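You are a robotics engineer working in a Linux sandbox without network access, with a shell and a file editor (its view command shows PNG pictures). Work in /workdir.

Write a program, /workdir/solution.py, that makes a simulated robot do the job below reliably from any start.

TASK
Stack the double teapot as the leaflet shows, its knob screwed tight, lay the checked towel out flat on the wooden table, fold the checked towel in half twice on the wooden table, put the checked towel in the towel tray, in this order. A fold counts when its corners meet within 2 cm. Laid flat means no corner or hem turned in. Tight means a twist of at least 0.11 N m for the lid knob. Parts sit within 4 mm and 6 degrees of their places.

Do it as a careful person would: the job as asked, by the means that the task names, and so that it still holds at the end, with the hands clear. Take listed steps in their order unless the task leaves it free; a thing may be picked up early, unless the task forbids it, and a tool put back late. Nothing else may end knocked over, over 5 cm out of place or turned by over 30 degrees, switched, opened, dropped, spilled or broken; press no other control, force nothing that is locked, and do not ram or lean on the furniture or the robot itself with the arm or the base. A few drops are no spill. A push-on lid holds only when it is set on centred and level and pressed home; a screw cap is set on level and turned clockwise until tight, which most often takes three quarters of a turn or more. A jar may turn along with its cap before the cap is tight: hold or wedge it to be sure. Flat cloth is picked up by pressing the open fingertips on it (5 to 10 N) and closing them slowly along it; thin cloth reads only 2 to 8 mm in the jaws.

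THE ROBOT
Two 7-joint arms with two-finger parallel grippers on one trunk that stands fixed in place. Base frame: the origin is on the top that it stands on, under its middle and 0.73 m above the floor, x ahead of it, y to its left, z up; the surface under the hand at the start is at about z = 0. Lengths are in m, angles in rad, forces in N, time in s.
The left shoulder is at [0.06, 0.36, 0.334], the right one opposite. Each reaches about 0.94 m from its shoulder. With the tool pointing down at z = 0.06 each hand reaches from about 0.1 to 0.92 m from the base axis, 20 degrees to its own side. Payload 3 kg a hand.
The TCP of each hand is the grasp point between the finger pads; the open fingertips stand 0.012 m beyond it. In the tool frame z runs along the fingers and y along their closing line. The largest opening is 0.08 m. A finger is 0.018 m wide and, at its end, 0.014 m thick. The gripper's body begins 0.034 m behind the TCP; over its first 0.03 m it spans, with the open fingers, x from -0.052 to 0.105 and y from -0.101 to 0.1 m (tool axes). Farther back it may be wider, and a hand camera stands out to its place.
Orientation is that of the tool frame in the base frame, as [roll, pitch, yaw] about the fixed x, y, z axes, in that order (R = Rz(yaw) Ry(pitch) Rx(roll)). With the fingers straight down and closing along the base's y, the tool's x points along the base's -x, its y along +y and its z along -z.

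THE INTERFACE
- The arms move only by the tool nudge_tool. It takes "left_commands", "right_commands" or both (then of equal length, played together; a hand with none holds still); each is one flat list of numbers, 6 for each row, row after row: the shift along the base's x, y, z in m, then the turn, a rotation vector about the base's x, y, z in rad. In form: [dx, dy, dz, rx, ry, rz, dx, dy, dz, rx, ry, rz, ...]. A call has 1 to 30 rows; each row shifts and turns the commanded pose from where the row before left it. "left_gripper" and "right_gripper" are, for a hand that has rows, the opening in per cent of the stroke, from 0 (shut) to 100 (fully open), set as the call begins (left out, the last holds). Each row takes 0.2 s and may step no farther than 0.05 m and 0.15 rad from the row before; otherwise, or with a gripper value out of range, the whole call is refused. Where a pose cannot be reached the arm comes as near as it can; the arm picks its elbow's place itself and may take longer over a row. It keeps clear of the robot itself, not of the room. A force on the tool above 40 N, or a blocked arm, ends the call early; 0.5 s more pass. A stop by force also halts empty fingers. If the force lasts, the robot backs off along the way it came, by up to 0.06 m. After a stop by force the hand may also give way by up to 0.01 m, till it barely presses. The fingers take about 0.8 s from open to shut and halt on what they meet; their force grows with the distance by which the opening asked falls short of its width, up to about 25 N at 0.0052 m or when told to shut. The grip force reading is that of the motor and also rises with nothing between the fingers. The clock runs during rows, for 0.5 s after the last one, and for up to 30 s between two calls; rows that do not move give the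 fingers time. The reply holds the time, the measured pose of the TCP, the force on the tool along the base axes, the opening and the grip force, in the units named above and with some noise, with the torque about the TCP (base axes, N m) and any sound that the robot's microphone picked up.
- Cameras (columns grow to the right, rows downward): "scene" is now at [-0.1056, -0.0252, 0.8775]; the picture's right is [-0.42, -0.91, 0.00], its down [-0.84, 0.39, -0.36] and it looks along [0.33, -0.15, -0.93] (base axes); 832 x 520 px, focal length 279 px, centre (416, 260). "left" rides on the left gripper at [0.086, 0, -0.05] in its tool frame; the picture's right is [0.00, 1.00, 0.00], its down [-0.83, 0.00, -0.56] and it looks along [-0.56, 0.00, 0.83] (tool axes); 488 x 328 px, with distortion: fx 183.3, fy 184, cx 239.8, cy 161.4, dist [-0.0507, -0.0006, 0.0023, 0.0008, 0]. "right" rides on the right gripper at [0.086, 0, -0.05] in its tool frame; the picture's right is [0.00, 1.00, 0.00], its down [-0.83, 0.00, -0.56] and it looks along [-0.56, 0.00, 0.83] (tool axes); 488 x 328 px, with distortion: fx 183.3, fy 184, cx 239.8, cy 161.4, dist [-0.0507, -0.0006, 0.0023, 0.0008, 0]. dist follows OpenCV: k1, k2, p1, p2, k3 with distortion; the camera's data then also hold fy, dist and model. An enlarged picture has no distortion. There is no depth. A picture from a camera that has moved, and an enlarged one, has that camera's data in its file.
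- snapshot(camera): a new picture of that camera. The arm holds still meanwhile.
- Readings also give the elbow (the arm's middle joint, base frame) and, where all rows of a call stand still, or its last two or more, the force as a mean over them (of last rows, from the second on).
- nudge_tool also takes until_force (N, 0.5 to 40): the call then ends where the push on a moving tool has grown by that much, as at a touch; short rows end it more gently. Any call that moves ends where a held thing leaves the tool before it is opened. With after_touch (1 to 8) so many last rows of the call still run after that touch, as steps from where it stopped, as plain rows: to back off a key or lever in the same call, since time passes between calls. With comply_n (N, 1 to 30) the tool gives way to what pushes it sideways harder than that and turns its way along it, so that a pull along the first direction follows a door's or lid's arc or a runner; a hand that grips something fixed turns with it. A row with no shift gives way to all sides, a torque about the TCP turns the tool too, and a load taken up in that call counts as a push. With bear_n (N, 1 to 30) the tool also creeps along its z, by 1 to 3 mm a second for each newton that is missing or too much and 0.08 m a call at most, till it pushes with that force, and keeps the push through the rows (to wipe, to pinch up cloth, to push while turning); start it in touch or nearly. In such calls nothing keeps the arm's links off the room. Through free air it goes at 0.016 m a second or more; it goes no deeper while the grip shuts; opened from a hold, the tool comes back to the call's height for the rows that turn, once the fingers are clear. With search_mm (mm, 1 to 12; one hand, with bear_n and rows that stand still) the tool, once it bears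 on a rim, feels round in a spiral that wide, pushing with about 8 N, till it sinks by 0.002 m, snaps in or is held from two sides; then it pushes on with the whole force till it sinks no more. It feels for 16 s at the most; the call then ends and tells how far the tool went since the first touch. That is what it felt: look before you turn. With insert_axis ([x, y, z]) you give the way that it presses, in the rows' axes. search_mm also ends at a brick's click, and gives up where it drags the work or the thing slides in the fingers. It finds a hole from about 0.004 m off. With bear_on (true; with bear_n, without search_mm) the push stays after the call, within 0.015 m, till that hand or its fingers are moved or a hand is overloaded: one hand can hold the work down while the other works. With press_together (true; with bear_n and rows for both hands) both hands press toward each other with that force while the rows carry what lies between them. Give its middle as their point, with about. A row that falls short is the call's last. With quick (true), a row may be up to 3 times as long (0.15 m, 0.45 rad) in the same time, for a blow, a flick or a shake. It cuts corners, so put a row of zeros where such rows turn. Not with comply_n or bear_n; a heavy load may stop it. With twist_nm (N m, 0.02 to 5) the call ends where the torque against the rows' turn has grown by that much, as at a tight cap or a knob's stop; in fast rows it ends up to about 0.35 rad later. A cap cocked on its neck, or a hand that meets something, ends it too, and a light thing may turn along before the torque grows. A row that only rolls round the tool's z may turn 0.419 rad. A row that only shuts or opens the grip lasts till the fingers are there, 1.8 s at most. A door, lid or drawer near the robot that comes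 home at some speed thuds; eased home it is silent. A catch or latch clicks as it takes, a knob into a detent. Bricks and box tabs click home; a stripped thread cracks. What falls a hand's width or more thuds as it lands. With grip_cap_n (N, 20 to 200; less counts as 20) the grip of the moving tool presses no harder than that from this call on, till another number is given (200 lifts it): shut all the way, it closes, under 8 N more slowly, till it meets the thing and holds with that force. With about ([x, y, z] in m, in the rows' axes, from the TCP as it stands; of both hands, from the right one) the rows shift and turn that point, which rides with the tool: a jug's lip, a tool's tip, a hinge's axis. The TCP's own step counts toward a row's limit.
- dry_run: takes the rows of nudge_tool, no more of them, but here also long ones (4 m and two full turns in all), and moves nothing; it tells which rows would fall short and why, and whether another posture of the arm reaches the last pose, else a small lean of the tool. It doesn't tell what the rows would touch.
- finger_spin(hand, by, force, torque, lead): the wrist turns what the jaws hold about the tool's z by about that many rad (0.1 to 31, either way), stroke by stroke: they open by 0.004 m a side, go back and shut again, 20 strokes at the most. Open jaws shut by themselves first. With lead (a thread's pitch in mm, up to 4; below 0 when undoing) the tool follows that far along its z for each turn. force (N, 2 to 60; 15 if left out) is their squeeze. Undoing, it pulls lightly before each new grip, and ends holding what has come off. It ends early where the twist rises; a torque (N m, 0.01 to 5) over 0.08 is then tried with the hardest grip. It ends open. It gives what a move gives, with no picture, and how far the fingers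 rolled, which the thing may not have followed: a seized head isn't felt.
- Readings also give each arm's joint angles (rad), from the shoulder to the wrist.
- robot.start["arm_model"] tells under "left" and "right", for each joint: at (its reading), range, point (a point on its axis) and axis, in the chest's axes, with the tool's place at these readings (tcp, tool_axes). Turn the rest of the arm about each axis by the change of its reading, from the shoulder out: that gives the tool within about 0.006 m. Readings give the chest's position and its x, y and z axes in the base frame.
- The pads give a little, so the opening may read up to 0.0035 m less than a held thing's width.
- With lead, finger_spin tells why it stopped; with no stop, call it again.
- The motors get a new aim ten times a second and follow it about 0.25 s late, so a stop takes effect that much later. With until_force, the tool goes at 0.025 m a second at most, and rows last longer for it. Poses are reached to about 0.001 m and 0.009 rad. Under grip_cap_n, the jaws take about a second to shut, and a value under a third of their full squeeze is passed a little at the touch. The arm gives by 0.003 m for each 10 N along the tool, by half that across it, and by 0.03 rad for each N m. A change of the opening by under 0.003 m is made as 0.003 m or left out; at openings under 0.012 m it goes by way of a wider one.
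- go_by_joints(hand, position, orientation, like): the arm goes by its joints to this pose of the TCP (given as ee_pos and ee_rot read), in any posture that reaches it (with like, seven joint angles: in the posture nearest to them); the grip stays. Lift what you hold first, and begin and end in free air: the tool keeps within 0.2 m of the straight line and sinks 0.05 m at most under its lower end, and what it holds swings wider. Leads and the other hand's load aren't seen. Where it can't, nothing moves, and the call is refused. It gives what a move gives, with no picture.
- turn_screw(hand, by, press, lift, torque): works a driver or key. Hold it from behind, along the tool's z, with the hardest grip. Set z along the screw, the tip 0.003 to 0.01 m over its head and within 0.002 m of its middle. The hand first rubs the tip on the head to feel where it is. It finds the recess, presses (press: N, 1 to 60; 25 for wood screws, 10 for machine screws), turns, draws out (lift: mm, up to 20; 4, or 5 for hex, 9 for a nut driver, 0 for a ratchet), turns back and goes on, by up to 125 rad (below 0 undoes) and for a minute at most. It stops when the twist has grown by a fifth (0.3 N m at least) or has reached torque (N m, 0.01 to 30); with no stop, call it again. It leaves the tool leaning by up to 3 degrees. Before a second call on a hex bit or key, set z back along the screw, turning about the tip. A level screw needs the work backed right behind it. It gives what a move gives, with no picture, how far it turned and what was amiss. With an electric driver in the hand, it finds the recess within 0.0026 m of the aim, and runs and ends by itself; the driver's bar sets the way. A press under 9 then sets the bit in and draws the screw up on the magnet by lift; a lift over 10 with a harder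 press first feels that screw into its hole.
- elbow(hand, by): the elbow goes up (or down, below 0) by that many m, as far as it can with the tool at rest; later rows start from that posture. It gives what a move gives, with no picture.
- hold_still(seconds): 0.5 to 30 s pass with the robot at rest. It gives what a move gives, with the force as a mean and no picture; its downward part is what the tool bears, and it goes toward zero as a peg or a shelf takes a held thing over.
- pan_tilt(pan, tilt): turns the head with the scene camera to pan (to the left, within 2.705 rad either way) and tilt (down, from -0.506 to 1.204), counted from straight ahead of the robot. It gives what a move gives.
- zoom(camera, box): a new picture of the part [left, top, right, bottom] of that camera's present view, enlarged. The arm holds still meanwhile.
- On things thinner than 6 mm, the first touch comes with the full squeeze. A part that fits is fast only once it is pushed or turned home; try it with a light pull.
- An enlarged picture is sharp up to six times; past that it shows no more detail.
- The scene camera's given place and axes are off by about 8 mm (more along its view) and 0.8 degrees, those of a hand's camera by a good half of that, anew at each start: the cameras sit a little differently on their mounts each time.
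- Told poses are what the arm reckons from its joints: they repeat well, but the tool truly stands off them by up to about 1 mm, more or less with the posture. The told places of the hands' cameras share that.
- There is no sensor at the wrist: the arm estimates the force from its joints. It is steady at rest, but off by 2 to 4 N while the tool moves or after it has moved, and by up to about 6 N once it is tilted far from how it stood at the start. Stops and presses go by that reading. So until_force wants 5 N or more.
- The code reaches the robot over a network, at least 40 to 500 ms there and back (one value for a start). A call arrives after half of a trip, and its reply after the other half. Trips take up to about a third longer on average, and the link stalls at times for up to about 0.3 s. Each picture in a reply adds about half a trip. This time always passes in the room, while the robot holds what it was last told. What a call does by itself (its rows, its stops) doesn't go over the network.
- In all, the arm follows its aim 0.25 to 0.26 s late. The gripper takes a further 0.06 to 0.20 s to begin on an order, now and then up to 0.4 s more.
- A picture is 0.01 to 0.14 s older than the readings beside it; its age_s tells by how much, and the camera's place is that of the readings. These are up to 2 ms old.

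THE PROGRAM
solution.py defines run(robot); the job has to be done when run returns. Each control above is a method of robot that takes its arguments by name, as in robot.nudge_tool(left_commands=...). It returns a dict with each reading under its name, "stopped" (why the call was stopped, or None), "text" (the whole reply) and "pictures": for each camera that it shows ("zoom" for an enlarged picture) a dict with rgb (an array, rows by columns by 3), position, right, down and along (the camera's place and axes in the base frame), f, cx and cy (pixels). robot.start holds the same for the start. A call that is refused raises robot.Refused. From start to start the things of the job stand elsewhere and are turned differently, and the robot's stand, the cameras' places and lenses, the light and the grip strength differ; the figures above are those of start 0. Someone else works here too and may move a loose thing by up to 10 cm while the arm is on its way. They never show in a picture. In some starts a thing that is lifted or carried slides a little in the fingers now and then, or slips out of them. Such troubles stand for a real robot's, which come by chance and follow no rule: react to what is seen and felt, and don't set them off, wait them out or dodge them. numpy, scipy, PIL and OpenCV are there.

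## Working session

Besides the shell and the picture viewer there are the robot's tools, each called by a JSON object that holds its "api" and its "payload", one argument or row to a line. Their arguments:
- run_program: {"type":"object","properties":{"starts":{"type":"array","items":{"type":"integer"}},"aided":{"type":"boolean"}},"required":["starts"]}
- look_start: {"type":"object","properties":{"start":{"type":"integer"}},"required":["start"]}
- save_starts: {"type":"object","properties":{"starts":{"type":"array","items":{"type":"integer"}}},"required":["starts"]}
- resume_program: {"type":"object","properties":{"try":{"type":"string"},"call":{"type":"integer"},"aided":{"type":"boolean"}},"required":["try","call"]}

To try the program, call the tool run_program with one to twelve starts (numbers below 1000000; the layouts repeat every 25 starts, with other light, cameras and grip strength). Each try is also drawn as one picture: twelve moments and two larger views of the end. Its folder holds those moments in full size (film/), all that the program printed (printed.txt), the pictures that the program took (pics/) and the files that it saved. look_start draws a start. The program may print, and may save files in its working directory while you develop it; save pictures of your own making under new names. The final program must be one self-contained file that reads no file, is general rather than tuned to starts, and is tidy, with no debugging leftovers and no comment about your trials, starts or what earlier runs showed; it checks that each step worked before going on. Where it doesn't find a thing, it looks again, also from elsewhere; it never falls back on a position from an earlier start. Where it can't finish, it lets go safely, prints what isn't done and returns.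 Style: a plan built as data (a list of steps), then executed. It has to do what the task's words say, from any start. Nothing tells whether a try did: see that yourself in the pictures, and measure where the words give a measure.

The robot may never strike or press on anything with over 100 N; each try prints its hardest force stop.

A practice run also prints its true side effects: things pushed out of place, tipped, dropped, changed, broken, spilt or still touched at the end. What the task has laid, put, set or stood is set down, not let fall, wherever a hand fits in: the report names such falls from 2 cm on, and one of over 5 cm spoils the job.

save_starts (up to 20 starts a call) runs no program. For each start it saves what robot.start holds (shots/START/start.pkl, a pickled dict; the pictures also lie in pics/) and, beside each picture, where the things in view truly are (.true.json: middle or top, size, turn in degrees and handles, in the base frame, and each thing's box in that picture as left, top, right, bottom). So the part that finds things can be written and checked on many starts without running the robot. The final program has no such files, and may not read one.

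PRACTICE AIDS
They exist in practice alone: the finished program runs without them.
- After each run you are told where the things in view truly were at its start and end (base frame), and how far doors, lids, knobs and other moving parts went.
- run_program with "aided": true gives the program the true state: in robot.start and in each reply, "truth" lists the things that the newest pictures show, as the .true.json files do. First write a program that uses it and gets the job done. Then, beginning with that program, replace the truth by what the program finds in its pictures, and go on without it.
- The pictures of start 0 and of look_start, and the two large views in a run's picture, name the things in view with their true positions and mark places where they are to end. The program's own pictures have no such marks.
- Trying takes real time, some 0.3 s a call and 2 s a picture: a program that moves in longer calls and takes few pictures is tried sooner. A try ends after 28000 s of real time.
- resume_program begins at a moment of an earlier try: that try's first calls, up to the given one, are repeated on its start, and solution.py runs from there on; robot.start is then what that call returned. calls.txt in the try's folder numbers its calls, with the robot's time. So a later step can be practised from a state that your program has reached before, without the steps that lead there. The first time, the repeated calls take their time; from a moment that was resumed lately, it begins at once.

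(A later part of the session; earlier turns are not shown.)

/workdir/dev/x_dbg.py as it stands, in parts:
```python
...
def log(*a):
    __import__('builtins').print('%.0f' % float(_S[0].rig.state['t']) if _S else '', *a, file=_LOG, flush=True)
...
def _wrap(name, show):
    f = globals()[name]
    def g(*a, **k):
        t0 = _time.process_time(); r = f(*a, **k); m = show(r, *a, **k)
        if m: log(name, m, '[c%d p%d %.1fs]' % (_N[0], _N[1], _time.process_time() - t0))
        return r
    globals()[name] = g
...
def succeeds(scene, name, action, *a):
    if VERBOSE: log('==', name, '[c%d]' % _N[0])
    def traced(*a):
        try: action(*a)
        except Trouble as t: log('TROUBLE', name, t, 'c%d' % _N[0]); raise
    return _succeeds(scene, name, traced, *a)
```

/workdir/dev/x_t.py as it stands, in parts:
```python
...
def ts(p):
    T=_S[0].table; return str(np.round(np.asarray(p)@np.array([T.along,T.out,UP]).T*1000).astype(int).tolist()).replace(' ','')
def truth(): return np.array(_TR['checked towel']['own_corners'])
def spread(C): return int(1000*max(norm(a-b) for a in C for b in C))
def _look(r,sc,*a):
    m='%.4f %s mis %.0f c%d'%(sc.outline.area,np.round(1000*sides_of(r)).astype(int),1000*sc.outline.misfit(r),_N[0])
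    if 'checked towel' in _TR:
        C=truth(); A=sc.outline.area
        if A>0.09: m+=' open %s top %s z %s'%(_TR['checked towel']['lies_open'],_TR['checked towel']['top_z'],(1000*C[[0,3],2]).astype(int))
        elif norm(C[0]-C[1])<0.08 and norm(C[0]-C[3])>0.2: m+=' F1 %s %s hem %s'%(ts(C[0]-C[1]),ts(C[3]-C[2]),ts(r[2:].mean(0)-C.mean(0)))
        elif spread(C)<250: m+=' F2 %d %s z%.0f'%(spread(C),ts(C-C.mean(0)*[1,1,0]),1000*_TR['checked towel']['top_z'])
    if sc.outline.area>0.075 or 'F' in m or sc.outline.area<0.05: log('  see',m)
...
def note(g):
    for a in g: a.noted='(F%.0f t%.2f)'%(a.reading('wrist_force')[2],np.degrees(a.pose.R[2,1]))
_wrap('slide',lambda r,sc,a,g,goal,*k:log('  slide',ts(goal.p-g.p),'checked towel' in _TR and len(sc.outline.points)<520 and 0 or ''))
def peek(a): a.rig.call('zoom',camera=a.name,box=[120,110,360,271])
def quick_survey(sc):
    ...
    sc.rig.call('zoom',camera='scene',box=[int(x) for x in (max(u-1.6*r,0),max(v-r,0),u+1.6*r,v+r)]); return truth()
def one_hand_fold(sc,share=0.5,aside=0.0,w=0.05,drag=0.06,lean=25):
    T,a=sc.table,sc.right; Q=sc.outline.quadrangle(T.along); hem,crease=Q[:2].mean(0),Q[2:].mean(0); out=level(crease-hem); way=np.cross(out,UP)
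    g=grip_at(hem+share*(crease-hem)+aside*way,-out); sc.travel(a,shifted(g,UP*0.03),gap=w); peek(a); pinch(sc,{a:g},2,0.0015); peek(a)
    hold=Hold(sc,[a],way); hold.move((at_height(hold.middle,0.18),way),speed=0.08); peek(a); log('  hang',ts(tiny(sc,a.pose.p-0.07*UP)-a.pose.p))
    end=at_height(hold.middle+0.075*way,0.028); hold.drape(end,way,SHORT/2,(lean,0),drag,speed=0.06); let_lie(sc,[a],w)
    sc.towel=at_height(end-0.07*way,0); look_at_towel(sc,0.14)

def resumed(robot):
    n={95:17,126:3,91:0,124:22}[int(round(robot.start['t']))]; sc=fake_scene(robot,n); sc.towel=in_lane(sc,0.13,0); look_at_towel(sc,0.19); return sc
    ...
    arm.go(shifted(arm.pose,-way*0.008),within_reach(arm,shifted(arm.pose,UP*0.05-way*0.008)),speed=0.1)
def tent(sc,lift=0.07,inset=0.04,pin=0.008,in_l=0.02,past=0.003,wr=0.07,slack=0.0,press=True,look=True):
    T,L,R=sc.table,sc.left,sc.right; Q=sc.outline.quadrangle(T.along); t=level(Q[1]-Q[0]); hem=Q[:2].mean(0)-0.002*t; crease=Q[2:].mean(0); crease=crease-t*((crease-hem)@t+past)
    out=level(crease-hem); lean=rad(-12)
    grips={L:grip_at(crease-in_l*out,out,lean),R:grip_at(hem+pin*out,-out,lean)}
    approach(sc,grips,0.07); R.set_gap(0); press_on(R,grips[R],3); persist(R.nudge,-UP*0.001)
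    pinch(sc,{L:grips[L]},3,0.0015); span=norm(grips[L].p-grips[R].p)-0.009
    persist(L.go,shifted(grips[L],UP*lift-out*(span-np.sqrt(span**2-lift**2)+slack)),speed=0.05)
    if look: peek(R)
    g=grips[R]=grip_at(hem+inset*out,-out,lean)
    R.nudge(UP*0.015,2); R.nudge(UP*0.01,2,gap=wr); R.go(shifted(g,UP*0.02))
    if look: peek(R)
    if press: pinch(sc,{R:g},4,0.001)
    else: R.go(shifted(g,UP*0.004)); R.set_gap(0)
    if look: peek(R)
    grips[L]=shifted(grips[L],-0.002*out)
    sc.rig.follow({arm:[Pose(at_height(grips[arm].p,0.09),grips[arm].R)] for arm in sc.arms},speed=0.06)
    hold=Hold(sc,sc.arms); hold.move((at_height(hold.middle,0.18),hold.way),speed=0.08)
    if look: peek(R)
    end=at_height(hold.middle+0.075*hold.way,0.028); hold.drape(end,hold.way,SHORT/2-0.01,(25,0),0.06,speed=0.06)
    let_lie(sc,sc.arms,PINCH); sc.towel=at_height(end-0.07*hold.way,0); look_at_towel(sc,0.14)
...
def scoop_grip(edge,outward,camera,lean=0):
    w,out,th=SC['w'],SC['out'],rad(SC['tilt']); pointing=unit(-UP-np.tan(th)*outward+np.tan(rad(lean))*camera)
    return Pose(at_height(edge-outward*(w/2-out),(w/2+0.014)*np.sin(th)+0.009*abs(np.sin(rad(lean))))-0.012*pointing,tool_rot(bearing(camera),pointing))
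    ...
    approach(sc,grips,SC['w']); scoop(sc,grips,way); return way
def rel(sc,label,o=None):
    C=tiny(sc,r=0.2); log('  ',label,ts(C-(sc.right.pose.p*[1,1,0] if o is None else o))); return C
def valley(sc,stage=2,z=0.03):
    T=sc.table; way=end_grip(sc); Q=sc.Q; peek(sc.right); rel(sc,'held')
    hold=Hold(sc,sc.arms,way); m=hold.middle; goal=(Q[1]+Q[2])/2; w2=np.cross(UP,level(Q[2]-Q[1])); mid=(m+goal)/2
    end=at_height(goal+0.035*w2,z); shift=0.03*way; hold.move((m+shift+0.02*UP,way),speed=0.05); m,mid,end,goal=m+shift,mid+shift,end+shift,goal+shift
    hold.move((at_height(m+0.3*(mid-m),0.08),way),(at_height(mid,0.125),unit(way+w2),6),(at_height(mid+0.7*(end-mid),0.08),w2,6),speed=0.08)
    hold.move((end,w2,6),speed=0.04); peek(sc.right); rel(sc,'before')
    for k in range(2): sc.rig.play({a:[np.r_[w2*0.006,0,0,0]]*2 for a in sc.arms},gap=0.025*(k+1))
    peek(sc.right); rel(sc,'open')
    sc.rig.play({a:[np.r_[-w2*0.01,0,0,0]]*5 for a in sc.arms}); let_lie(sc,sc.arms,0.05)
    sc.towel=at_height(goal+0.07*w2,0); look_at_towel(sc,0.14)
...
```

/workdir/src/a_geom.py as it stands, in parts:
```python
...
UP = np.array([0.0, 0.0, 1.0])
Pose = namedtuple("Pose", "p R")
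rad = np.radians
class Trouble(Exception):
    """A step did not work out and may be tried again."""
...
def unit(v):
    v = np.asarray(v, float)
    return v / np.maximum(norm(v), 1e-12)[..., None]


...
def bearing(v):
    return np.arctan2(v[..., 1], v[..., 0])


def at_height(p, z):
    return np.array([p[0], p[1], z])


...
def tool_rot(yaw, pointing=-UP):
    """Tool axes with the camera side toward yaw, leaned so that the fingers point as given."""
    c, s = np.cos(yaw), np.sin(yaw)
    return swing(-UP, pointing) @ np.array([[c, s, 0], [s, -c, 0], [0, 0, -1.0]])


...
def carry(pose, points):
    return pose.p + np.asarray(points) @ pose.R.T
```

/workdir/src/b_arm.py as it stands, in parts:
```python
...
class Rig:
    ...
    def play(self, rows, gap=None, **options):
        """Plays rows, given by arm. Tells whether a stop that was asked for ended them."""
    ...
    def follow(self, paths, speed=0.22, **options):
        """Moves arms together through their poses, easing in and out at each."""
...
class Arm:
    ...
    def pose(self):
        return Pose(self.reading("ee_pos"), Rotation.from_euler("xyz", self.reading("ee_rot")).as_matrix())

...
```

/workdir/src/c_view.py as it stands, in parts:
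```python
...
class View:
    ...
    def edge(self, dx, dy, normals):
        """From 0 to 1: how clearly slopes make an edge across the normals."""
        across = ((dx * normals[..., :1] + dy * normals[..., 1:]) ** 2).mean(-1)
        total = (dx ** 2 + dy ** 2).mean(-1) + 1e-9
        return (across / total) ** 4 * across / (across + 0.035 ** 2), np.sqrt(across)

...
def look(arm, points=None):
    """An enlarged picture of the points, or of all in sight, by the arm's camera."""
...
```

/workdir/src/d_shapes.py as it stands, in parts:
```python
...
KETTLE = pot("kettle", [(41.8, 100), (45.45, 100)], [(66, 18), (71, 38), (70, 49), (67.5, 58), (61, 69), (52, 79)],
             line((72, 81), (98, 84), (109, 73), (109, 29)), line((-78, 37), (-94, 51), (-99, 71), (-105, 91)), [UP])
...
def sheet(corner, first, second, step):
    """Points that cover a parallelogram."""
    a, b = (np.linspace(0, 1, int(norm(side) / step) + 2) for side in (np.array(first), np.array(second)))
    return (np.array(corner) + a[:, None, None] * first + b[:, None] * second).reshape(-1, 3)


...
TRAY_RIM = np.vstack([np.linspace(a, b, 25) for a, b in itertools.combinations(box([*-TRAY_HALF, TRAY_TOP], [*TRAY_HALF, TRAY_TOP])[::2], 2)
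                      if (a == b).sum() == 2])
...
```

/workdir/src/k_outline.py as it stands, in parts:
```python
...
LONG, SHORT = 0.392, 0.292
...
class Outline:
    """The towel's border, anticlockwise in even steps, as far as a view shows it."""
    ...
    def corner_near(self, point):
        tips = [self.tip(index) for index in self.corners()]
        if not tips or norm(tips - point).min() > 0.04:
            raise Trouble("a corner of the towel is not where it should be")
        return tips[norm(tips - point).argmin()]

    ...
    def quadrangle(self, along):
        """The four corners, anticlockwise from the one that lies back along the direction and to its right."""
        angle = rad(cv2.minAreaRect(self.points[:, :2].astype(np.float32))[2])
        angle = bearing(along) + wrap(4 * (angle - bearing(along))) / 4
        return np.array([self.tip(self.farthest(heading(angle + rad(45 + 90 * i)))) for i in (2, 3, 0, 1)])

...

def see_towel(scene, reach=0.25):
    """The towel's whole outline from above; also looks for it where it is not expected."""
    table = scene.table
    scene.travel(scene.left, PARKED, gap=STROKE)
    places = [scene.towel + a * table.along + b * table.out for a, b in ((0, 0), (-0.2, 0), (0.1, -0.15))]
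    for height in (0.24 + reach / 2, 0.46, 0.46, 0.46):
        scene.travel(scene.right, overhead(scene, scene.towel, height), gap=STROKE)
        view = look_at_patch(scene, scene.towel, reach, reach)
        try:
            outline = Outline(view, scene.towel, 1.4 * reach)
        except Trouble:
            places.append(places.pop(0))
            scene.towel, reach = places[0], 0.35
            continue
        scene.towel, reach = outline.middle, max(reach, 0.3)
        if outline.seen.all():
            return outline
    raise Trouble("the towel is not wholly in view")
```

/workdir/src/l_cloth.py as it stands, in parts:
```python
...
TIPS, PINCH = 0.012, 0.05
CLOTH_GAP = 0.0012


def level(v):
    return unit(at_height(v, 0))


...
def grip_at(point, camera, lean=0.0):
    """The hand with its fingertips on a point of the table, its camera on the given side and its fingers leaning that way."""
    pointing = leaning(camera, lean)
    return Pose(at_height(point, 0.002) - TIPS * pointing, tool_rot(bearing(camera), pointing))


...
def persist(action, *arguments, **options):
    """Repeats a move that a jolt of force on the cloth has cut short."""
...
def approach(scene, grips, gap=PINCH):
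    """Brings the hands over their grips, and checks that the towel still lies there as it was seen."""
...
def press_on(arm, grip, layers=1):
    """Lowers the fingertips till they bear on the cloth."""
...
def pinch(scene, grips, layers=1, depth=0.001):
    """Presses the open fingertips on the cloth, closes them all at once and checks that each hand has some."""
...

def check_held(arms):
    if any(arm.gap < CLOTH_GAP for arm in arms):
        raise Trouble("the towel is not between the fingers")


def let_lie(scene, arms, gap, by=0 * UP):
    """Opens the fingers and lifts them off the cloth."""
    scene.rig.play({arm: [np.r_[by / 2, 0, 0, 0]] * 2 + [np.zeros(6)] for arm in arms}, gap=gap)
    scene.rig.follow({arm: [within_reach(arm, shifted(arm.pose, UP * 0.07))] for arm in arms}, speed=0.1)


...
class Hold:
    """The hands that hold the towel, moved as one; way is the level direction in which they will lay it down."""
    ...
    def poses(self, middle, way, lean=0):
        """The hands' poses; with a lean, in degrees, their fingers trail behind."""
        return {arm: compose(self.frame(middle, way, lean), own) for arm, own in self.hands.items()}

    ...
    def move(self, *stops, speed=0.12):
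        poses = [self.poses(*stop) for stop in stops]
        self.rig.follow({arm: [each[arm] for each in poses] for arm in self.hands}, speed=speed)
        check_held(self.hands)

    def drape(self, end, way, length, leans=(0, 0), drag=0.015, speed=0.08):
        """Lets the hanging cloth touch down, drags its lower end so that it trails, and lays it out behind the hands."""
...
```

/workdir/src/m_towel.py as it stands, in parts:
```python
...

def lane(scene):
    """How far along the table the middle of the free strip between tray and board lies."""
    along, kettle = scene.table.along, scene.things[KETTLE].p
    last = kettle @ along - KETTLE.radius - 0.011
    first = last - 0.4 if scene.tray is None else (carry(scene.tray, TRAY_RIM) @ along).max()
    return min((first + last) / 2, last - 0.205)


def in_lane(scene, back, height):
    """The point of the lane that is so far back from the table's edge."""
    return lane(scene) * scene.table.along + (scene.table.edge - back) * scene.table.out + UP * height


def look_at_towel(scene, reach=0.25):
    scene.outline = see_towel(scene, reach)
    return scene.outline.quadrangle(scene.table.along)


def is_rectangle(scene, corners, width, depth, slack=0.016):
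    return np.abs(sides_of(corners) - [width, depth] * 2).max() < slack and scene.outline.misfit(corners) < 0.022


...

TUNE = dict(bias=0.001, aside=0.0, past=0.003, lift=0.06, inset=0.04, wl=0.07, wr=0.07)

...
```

View /workdir/pics/m0.png

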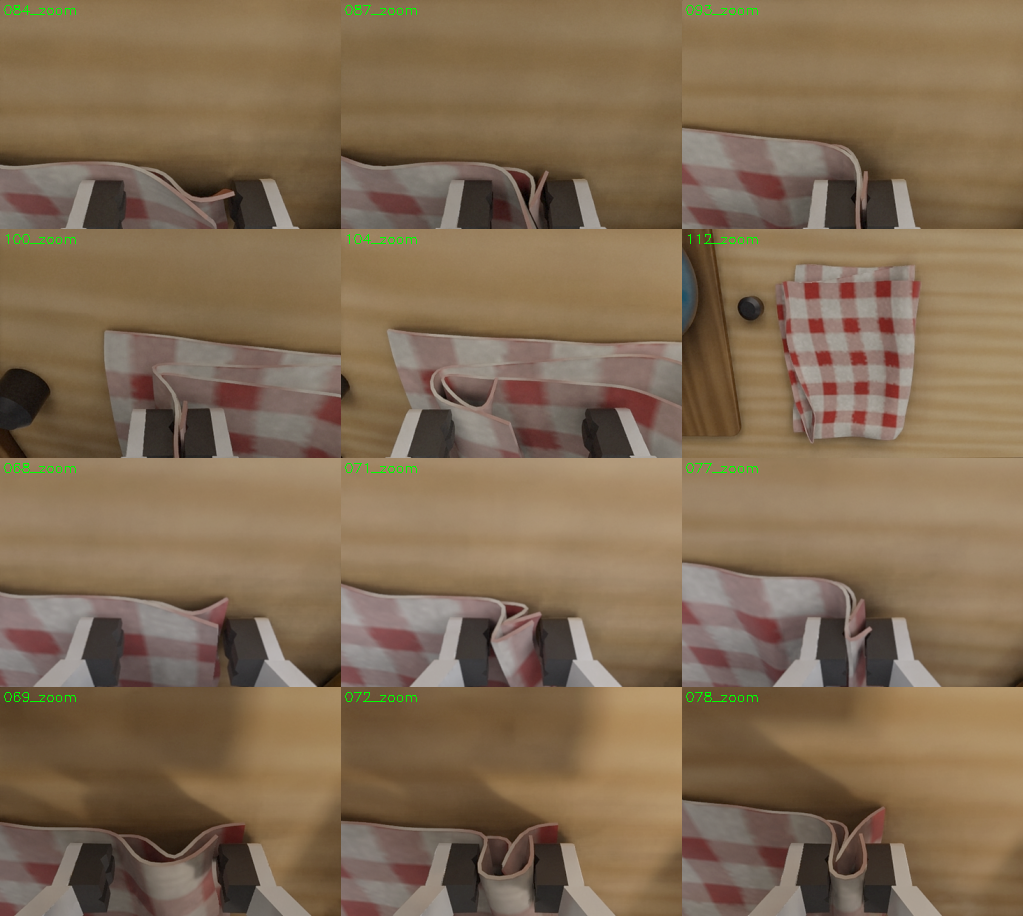

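```bash
cd /workdir
python - <<'E'
p='src/l_cloth.py'; s=open(p).read()
s=s.replace('''def check_held(arms):''','''def scoop_grip(edge, outward, camera, lean=0.0):
    """The hand with one fingertip on the layers and the other, a little lower, on the table just outside their edge."""
    pointing = unit(-UP - SCOOP_TILT * outward + np.tan(lean) * camera)
    height = (PINCH / 2 + 0.014) * SCOOP_TILT + 0.009 * abs(lean)
    return Pose(at_height(edge - (PINCH / 2 - 0.008) * outward, height) - TIPS * pointing, tool_rot(bearing(camera), pointing))


def scoop(scene, grips, outward, steps=5):
    """Pins the layers with the inner finger while the outer one sweeps their edge up against it."""
    for arm, grip in grips.items():
        press_on(arm, grip, 2)
    persist(scene.rig.play, {arm: [np.r_[-0.001 * UP, 0, 0, 0]] for arm in grips})
    note(grips)
    row = np.r_[-(outward + 0.7 * SCOOP_TILT * UP) * PINCH / (4 * steps), 0, 0, 0]
    for gap in np.linspace(PINCH, 0, steps + 1)[1:]:
        persist(scene.rig.play, {arm: [row] * 2 for arm in grips}, gap=gap)
    persist(scene.rig.play, {arm: [np.zeros(6)] for arm in grips})
    scene.rig.play({arm: [np.r_[UP * 0.006, 0, 0, 0]] * 2 for arm in grips})


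def check_held(arms):''')
s=s.replace("CLOTH_GAP = 0.0012\n","CLOTH_GAP = 0.0012\nSCOOP_TILT = rad(3)\n")
open(p,'w').write(s)
p='src/m_towel.py'; s=open(p).read()
i=s.index('TUNE = dict'); j=s.index('def peek')
s=s[:i]+'''TUNE = dict(short=0.058, inset=0.013, z=0.026, sweep=0.014, room=0.15)


def fold_once(scene):
    """Lifts the flat towel by the middles of its long sides and lays it down doubled, its crease toward the table's edge."""
    table, arms = scene.table, scene.arms
    corners = scene.outline.quadrangle(table.along)
    ends = (corners[:2] + corners[[3, 2]]) / 2 + 0.001 * table.out
    across = level(ends[1] - ends[0])
    grips = {arm: grip_at(end + side * 0.014 * across, -across) for arm, end, side in zip(arms, ends, (1, -1))}
    approach(scene, grips)
    pinch(scene, grips, 1, 0.0015)
    hold = Hold(scene, arms)
    hold.move((at_height(hold.middle, 0.22), hold.way), speed=0.1)
    hold.drape(in_lane(scene, 0.05, 0.025), table.out, LONG / 2, (20, 0), 0.04)
    let_lie(scene, arms, PINCH)
    scene.towel = in_lane(scene, 0.13, 0)
    if not is_rectangle(scene, look_at_towel(scene, 0.19), SHORT + 0.01, LONG / 2, 0.03):
        raise Trouble("the first fold is not neat")


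def fold_twice(scene):
    """Takes the doubled towel's end, draws it clear of the teapot and lays it over on the other end."""
    table, arms, left, right = scene.table, scene.arms, scene.left, scene.right
    corners = scene.outline.quadrangle(table.along)
    way, across = level(corners[1] - corners[0]), level(corners[3] - corners[0])
    outward = np.cross(UP, across)
    grips = {left: scoop_grip(corners[3] - 0.016 * across, outward, across, -SPLAY), right: scoop_grip(corners[0] + 0.016 * across, outward, -across)}
    approach(scene, grips)
    scoop(scene, grips, outward)
    peek(right)
    check_held(arms)
    scene.rig.follow({arm: [Pose(at_height(arm.pose.p, 0.06), grip_at(0 * UP, side * across, -SPLAY).R)] for arm, side in zip(arms, (1, -1))}, speed=0.06)
    hold = Hold(scene, arms, -outward)
    drag = max(corners[1] @ table.along + TUNE["room"] - lane_ends(scene)[1], 0.0)
    start, mirrored = at_height(hold.middle - drag * way, 0.06), 2 * (hold.way @ way) * way - hold.way
    hold.move((start, hold.way), (at_height(start + 0.11 * way, 0.12), way), speed=0.08)
    corner = corner_in_view(right, corners[1] - (drag + 0.005) * way)
    seen(scene, corner)
    aside = np.cross(UP, way)
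    end = at_height(corner - TUNE["short"] * way + TUNE["inset"] * aside - hold.poses(0 * UP, mirrored)[right].p, TUNE["z"])
    hold.move((end - 0.03 * way + 0.035 * UP, mirrored), speed=0.08)
    hold.move((end, mirrored), speed=0.04)
    peek(right)
    scene.rig.play({arm: [np.r_[way * PINCH / 8, 0, 0, 0]] * 4 for arm in arms}, gap=PINCH)
    peek(right)
    low = at_height(end, TIPS + TUNE["sweep"])
    for shift in (0.03, TUNE["short"] + PINCH / 2 + 0.01):
        scene.rig.follow({arm: [pose] for arm, pose in hold.poses(low + shift * way, mirrored).items()}, speed=0.05)
    let_lie(scene, arms, PINCH)
    scene.towel = at_height(end - 0.02 * way, 0)
    if not is_rectangle(scene, look_at_towel(scene, 0.14), 0.15, 0.2, 0.025):
        raise Trouble("the second fold is not neat")


def seen(scene, corner):
    pass


'''+s[j:]
i=s.index('def lane('); j=s.index('def in_lane')
s=s[:i]+'''SPLAY = rad(12)


def lane_ends(scene):
    """How far along the table the free lane between the tray and the teapot begins and ends."""
    along = scene.table.along
    last = scene.things[KETTLE].p @ along - KETTLE.radius
    return last - 0.41 if scene.tray is None else (carry(scene.tray, TRAY_RIM) @ along).max(), last


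def lane(scene):
    first, last = lane_ends(scene)
    return min((first + last - 0.011) / 2, last - 0.216)


'''+s[j:]
open(p,'w').write(s)
p='src/k_outline.py'; s=open(p).read()
s=s.replace('''def see_towel(''','''def corner_in_view(arm, near):
    """A corner of the towel that lies on the table, as the arm's camera sees it from where it is."""
    spots = at_height(near, 0.003) + sheet([-0.06, -0.06, 0], [0.12, 0, 0], [0, 0.12, 0], 0.01)
    return Outline(look(arm, spots), near, 0.07).corner_near(near)


def see_towel(''')
open(p,'w').write(s)
p='dev/x_t.py'; s=open(p).read()
i=s.index('SC=dict'); j=s.index('def rel(')
s=s[:i]+s[j:]
i=s.index('def valley'); s=s[:i]
i=s.index('def tent('); j=s.index('def rel(') ; s=s[:i]+s[j:]
i=s.index('def one_hand_fold'); j=s.index('def resumed'); s=s[:i]+s[j:]
s=s.replace("ts(r[2:].mean(0)-C.mean(0))","ts(r[:2].mean(0)-C.mean(0))")
s=s.replace("m+=' F2 %d %s z%.0f'%(spread(C),ts(C-C.mean(0)*[1,1,0]),","m+=' F2 %d %s z%.0f'%(spread(C),ts(C-getattr(sc,'corner',C.mean(0))*[1,1,0]),")
s+='''_wrap('scoop',lambda r,sc,g,*a:log('  scoop',*['%s %.1f %s'%(a.name[0],1000*a.gap,a.noted) for a in g]))
def seen(sc,corner):
    sc.corner=corner
    if 'checked towel' in _TR: C=truth(); log('  corner',ts(C[2:]-corner),'held',ts(C[:2]-sc.right.pose.p))
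'''
open(p,'w').write(s)
E
cat > dev/x_e.py <<'E'
def run(robot):
    sc=resumed(robot)
    TUNE.update({3:dict(),0:dict(),17:dict(sweep=0.011),22:dict(sweep=0.011)}[sc.n])
    succeeds(sc,'fold2',fold_twice)
E
./mx; grep -n "^def look" -A14 src/c_view.py | head -60
```

```text
140:def look(arm, points=None):
141-    """An enlarged picture of the points, or of all in sight, by the arm's camera."""
142-    pixels = np.array([[0, 0], [488, 328]]) if points is None else np.clip(hand_pixels(arm.pose, points), 0, [488, 328])
143-    middle, size = (pixels.min(0) + pixels.max(0)) / 2, np.ptp(pixels, axis=0)
144-    half = np.array([244, 164]) * np.clip(max(size / [488, 328]), 1 / 6, 1)
145-    middle = np.clip(middle, half, [488, 328] - half)
146-    frame = [int(round(v)) for v in np.r_[middle - half, middle + half]]
147-    picture = arm.rig.call("zoom", camera=arm.name, box=frame)["pictures"]["zoom"]
148-    if arm.wood is None:
149-        arm.wood = wood_hue(picture["rgb"])
150-    view = View(picture, arm.mount, arm.wood)
151-    for low, high in hand_boxes(arm.gap)[:4]:
152-        view.hide(carry(arm.pose, box(low, high)), 4)
153-    return view
154-
```

{"api": "resume_program", "payload": {
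  "try": "048_start3",
  "call": 51,
  "aided": true
}}

```text
start 3: the program ran to its end; ended at 185 s after 34 calls; force stops 0; side effects: none; picture: runs/065_start3/film.png
truly, at the start (base frame, m): enamel kettle middle [0.605, -0.349, 0.06], turned 44.0 degrees; enamel teapot middle [0.751, -0.553, 0.04], turned -140.0 degrees; tea strainer middle [0.862, -0.429, 0.028], turned 155.0 degrees; teapot lid middle [0.804, -0.262, 0.026], turned -2.0 degrees; knob collar middle [0.852, -0.325, 0.011], turned -171.0 degrees; lid knob middle [0.54, -0.245, 0.01], turned -37.0 degrees; checked towel middle [0.377, -0.12, 0.01], its own corners [[0.563, -0.093, 0.001], [0.346, 0.078, 0.001], [0.375, -0.127, 0.012], [0.392, -0.325, 0.002]], 60% lying open; wooden table top [0.301, -0.286, 0.0], turned 135.0 degrees; towel tray top [0.204, 0.082, 0.004], turned 136.0 degrees; teapot leaflet middle [0.462, -0.656, 0.133], turned 127.0 degrees
truly, at the end (base frame, m): enamel kettle middle [0.605, -0.349, 0.06], turned 44.0 degrees; enamel teapot middle [0.751, -0.553, 0.04], turned -140.0 degrees; tea strainer middle [0.862, -0.429, 0.028], turned 155.0 degrees; teapot lid middle [0.804, -0.262, 0.026], turned -2.0 degrees; knob collar middle [0.852, -0.325, 0.011], turned -171.0 degrees; lid knob middle [0.542, -0.248, 0.01], turned -35.0 degrees; checked towel middle [0.456, -0.082, 0.005], its own corners [[0.412, -0.182, 0.018], [0.425, -0.19, 0.006], [0.437, -0.204, 0.001], [0.434, -0.192, 0.001]], 28% lying open; wooden table top [0.301, -0.286, 0.0], turned 135.0 degrees; towel tray top [0.204, 0.082, 0.004], turned 136.0 degrees; towel tray middle [0.204, 0.082, 0.015], turned 136.0 degrees
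```

{"api": "resume_program", "payload": {
  "try": "048_start17",
  "call": 40,
  "aided": true
}}

```text
start 17: the program ran to its end; ended at 148 s after 35 calls; force stops 0; side effects: none; picture: runs/066_start17/film.png
truly, at the start (base frame, m): enamel kettle middle [0.559, -0.315, 0.06], turned 45.0 degrees; enamel teapot middle [0.643, -0.446, 0.05], turned 45.0 degrees; tea strainer middle [0.81, -0.436, 0.028], turned 46.0 degrees; teapot lid middle [0.711, -0.206, 0.03], turned -113.0 degrees; knob collar middle [0.843, -0.371, 0.004], turned -67.0 degrees; lid knob middle [0.615, -0.077, 0.01], turned 43.0 degrees; checked towel middle [0.365, -0.117, 0.01], its own corners [[0.553, -0.107, 0.001], [0.354, 0.083, 0.001], [0.363, -0.124, 0.013], [0.361, -0.322, 0.002]], 59% lying open; wooden table top [0.265, -0.251, 0.0], turned 135.0 degrees; towel tray top [0.168, 0.143, 0.004], turned 126.0 degrees; teapot leaflet middle [0.456, -0.652, 0.133], turned 125.0 degrees; drying board middle [0.622, -0.339, 0.005], turned 135.0 degrees
truly, at the end (base frame, m): enamel kettle middle [0.559, -0.315, 0.06], turned 45.0 degrees; enamel teapot middle [0.643, -0.446, 0.05], turned 45.0 degrees; tea strainer middle [0.81, -0.436, 0.028], turned 46.0 degrees; teapot lid middle [0.711, -0.206, 0.03], turned -113.0 degrees; knob collar middle [0.843, -0.371, 0.004], turned -67.0 degrees; lid knob middle [0.615, -0.077, 0.01], turned 43.0 degrees; checked towel middle [0.427, -0.031, 0.006], its own corners [[0.426, -0.13, 0.014], [0.425, -0.135, 0.004], [0.385, -0.154, 0.001], [0.389, -0.143, 0.001]], 28% lying open; wooden table top [0.265, -0.251, 0.0], turned 135.0 degrees; towel tray top [0.168, 0.143, 0.004], turned 126.0 degrees
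```

```bash
cd /workdir; ./lg 065; ./lg 066; dev/last 5 0.5 065 066
```

```text
-- 065_start3
128   see 0.0597 [303 204 303 198] mis 8 c3 F1 [-12,-1,-2] [-11,6,1] hem [3,-3,-2]
152    call 14 in row 2 (left hand): the held thing left the tool; the commanded pose i [] [0.3274, -0.0593, 0.0146]
157   scoop l 5.5 (F4 t2.72) r 3.5 (F4 t-3.07)
163   corner [[-1,1,1],[-11,7,2]] held [[-1,-9,-12],[-1,-12,15]]
185   see 0.0325 [156 202 160 215] mis 9 c34 F2 37 [[-35,-2,18],[-20,1,6],[-1,0,1],[-12,6,1]] z25
-- 066_start17
97   see 0.0605 [304 226 309 199] mis 20 c3 F1 [-11,-1,-2] [-9,9,0] hem [1,-4,-3]
120   scoop l 3.1 (F4 t2.84) r 3.6 (F5 t-3.01)
126   corner [[-5,-32,1],[-11,-22,1]] held [[-2,-4,1],[-2,-12,14]]
148   see 0.0345 [133 252 133 216] mis 33 c35 F2 49 [[0,11,14],[3,7,4],[-12,-35,1],[-17,-24,1]] z26
148 TROUBLE fold2 the second fold is not neat c35
```

View /workdir/pics/m0.png

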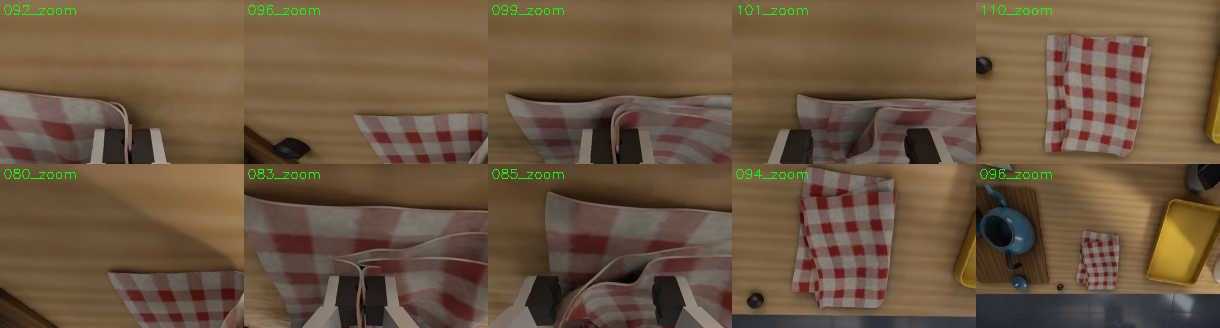

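```bash
cd /workdir && wc -l src/*.py dev/*.py && cat src/m_towel.py
```

```text
    99 src/a_geom.py
   142 src/b_arm.py
   155 src/c_view.py
    90 src/d_shapes.py
   177 src/e_fit.py
    56 src/f_table.py
    85 src/g_scene.py
   162 src/h_survey.py
   179 src/i_grasp.py
   154 src/j_teapot.py
   114 src/k_outline.py
   142 src/l_cloth.py
   163 src/m_towel.py
    56 src/z_plan.py
   111 dev/base.py
    21 dev/data.py
    16 dev/draw.py
    10 dev/gen.py
     5 dev/lib.py
    19 dev/maps.py
    53 dev/mock.py
    11 dev/mont.py
    20 dev/rect.py
    13 dev/t1.py
    38 dev/t_cal.py
    13 dev/t_close.py
    29 dev/t_col.py
    11 dev/t_flat.py
    24 dev/t_glob.py
    15 dev/t_hem.py
    10 dev/t_hue.py
    15 dev/t_lay.py
    27 dev/t_prof.py
    31 dev/t_prof2.py
    18 dev/t_side.py
    20 dev/t_table.py
    21 dev/t_tw.py
    14 dev/truth.py
    31 dev/vis.py
    55 dev/x_dbg.py
     4 dev/x_e.py
    40 dev/x_gather.py
    38 dev/x_p.py
    14 dev/x_reach.py
    41 dev/x_s.py
    26 dev/x_screw.py
    18 dev/x_stack.py
     3 dev/x_state.py
    76 dev/x_t.py
    19 dev/x_tq.py
    93 dev/x_tw.py
    36 dev/x_z.py
  2833 total
# ---------------------------------------------------------------- the towel

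SPLAY = rad(12)


def lane_ends(scene):
    """How far along the table the free lane between the tray and the teapot begins and ends."""
    along = scene.table.along
    last = scene.things[KETTLE].p @ along - KETTLE.radius
    return last - 0.41 if scene.tray is None else (carry(scene.tray, TRAY_RIM) @ along).max(), last


def lane(scene):
    first, last = lane_ends(scene)
    return min((first + last - 0.011) / 2, last - 0.216)


def in_lane(scene, back, height):
    """The point of the lane that is so far back from the table's edge."""
    return lane(scene) * scene.table.along + (scene.table.edge - back) * scene.table.out + UP * height


def look_at_towel(scene, reach=0.25):
    scene.outline = see_towel(scene, reach)
    return scene.outline.quadrangle(scene.table.along)


def is_rectangle(scene, corners, width, depth, slack=0.016):
    return np.abs(sides_of(corners) - [width, depth] * 2).max() < slack and scene.outline.misfit(corners) < 0.022


def hem_grip(scene, side, ends, points):
    """A grip across the hem at its left (0) or right (1) corner, or None if that side's hand cannot work there."""
    outward, inward = level(ends[side] - ends[1 - side]), np.cross(level(ends[1] - ends[0]), UP)
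    options = (grip_at(ends[side] + 0.015 * inward - 0.016 * outward, outward, rad(lean)) for lean in (0, 8, 15, 23, 30))
    return next((grip for grip in options if workable(scene, scene.arms[side], grip, points)), None)


def swing_corner(scene, side, ends, points):
    """Slides one corner of the hem about the other to where its hand can take it; gives the corners' new places."""
    outward, inward = level(ends[side] - ends[1 - side]), np.cross(level(ends[1] - ends[0]), UP)
    pivot = ends[1 - side]

    def swung(pose, angle):
        return Pose(pivot + (pose.p - pivot) @ turned(angle).T, turned(angle) @ pose.R)

    presses = [grip_at(ends[side] + 0.018 * inward - 0.05 * outward, camera, rad(lean)) for lean in (0, -8) for camera in (inward, -inward)]
    presses += [grip_at(ends[side] + 0.05 * inward - 0.04 * outward, outward, rad(lean)) for lean in (15, 23, 30)]
    for angle in sorted(rad(np.arange(-34.5, 35, 3)), key=abs):
        places = [swung(Pose(ends, np.eye(3)), angle - spare * np.sign(angle)).p for spare in (0, rad(4))]
        if all(hem_grip(scene, side, place, points) for place in places):
            for press in presses:
                if all(workable(scene, scene.right, pose, points) for pose in (press, swung(press, angle))):
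                    slide(scene, scene.right, press, swung(press, angle))
                    return places[0]
    raise Trouble("the towel's hem is out of reach")


def take_hem(scene):
    """Takes a short side of the towel by its corners."""
    table, outline, points = scene.table, scene.outline, scene.obstacles()
    hems = [outline.quadrangle(table.along)[[3, 2]]] if outline.area > 0.9 * LONG * SHORT else []
    hems = [ends for ends in hems + outline.hems() if level(ends[1] - ends[0]) @ (table.along - table.out) > 0.4]
    if not hems:
        raise Trouble("no short side of the towel lies open")
    ends = hems[0]
    for _ in range(4):
        grips = [hem_grip(scene, side, ends, points) for side in (0, 1)]
        if None not in grips:
            grips = dict(zip(scene.arms, grips))
            approach(scene, grips)
            return pinch(scene, grips)
        ends = swing_corner(scene, grips.index(None), ends, points)
        look_at_towel(scene)
        ends = np.array([scene.outline.corner_near(end) for end in ends])
    raise Trouble("the towel's hem is out of reach")


def lay_flat(scene):
    """Hangs the towel from a short side and lays it out toward the table's edge."""
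    table = scene.table
    if scene.towel is None:
        scene.towel = in_lane(scene, 0.2, 0)
    if is_rectangle(scene, look_at_towel(scene), SHORT, LONG):
        return
    take_hem(scene)
    hold = Hold(scene, scene.arms, slack=0.002)
    halfway = unit(hold.way + table.out)
    hold.move((in_lane(scene, 0.13, 0.2), halfway), (in_lane(scene, 0.06, 0.41), table.out, 10), speed=0.15)
    hold.drape(in_lane(scene, 0.055, 0.045), table.out, LONG - 0.015, (35, -10), speed=0.12)
    let_lie(scene, scene.arms, 0.07, 0.02 * table.out)
    scene.towel = in_lane(scene, 0.22, 0)
    if not is_rectangle(scene, look_at_towel(scene), SHORT, LONG):
        raise Trouble("the towel does not lie flat")


TUNE = dict(short=0.058, inset=0.013, z=0.026, sweep=0.014, room=0.15)


def fold_once(scene):
    """Lifts the flat towel by the middles of its long sides and lays it down doubled, its crease toward the table's edge."""
    table, arms = scene.table, scene.arms
    corners = scene.outline.quadrangle(table.along)
    ends = (corners[:2] + corners[[3, 2]]) / 2 + 0.001 * table.out
    across = level(ends[1] - ends[0])
    grips = {arm: grip_at(end + side * 0.014 * across, -across) for arm, end, side in zip(arms, ends, (1, -1))}
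    approach(scene, grips)
    pinch(scene, grips, 1, 0.0015)
    hold = Hold(scene, arms)
    hold.move((at_height(hold.middle, 0.22), hold.way), speed=0.1)
    hold.drape(in_lane(scene, 0.05, 0.025), table.out, LONG / 2, (20, 0), 0.04)
    let_lie(scene, arms, PINCH)
    scene.towel = in_lane(scene, 0.13, 0)
    if not is_rectangle(scene, look_at_towel(scene, 0.19), SHORT + 0.01, LONG / 2, 0.03):
        raise Trouble("the first fold is not neat")


def fold_twice(scene):
    """Takes the doubled towel's end, draws it clear of the teapot and lays it over on the other end."""
    table, arms, left, right = scene.table, scene.arms, scene.left, scene.right
    corners = scene.outline.quadrangle(table.along)
    way, across = level(corners[1] - corners[0]), level(corners[3] - corners[0])
    outward = np.cross(UP, across)
    grips = {left: scoop_grip(corners[3] - 0.016 * across, outward, across, -SPLAY), right: scoop_grip(corners[0] + 0.016 * across, outward, -across)}
    approach(scene, grips)
    scoop(scene, grips, outward)
    peek(right)
    check_held(arms)
    scene.rig.follow({arm: [Pose(at_height(arm.pose.p, 0.06), grip_at(0 * UP, side * across, -SPLAY).R)] for arm, side in zip(arms, (1, -1))}, speed=0.06)
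    hold = Hold(scene, arms, -outward)
    drag = max(corners[1] @ table.along + TUNE["room"] - lane_ends(scene)[1], 0.0)
    start, mirrored = at_height(hold.middle - drag * way, 0.06), 2 * (hold.way @ way) * way - hold.way
    hold.move((start, hold.way), (at_height(start + 0.11 * way, 0.12), way), speed=0.08)
    corner = corner_in_view(right, corners[1] - (drag + 0.005) * way)
    seen(scene, corner)
    aside = np.cross(UP, way)
    end = at_height(corner - TUNE["short"] * way + TUNE["inset"] * aside - hold.poses(0 * UP, mirrored)[right].p, TUNE["z"])
    hold.move((end - 0.03 * way + 0.035 * UP, mirrored), speed=0.08)
    hold.move((end, mirrored), speed=0.04)
    peek(right)
    scene.rig.play({arm: [np.r_[way * PINCH / 8, 0, 0, 0]] * 4 for arm in arms}, gap=PINCH)
    peek(right)
    low = at_height(end, TIPS + TUNE["sweep"])
    for shift in (0.03, TUNE["short"] + PINCH / 2 + 0.01):
        scene.rig.follow({arm: [pose] for arm, pose in hold.poses(low + shift * way, mirrored).items()}, speed=0.05)
    let_lie(scene, arms, PINCH)
    scene.towel = at_height(end - 0.02 * way, 0)
    if not is_rectangle(scene, look_at_towel(scene, 0.14), 0.15, 0.2, 0.025):
        raise Trouble("the second fold is not neat")


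def seen(scene, corner):
    pass


def peek(arm):
    pass


def note(grips):
    pass
```

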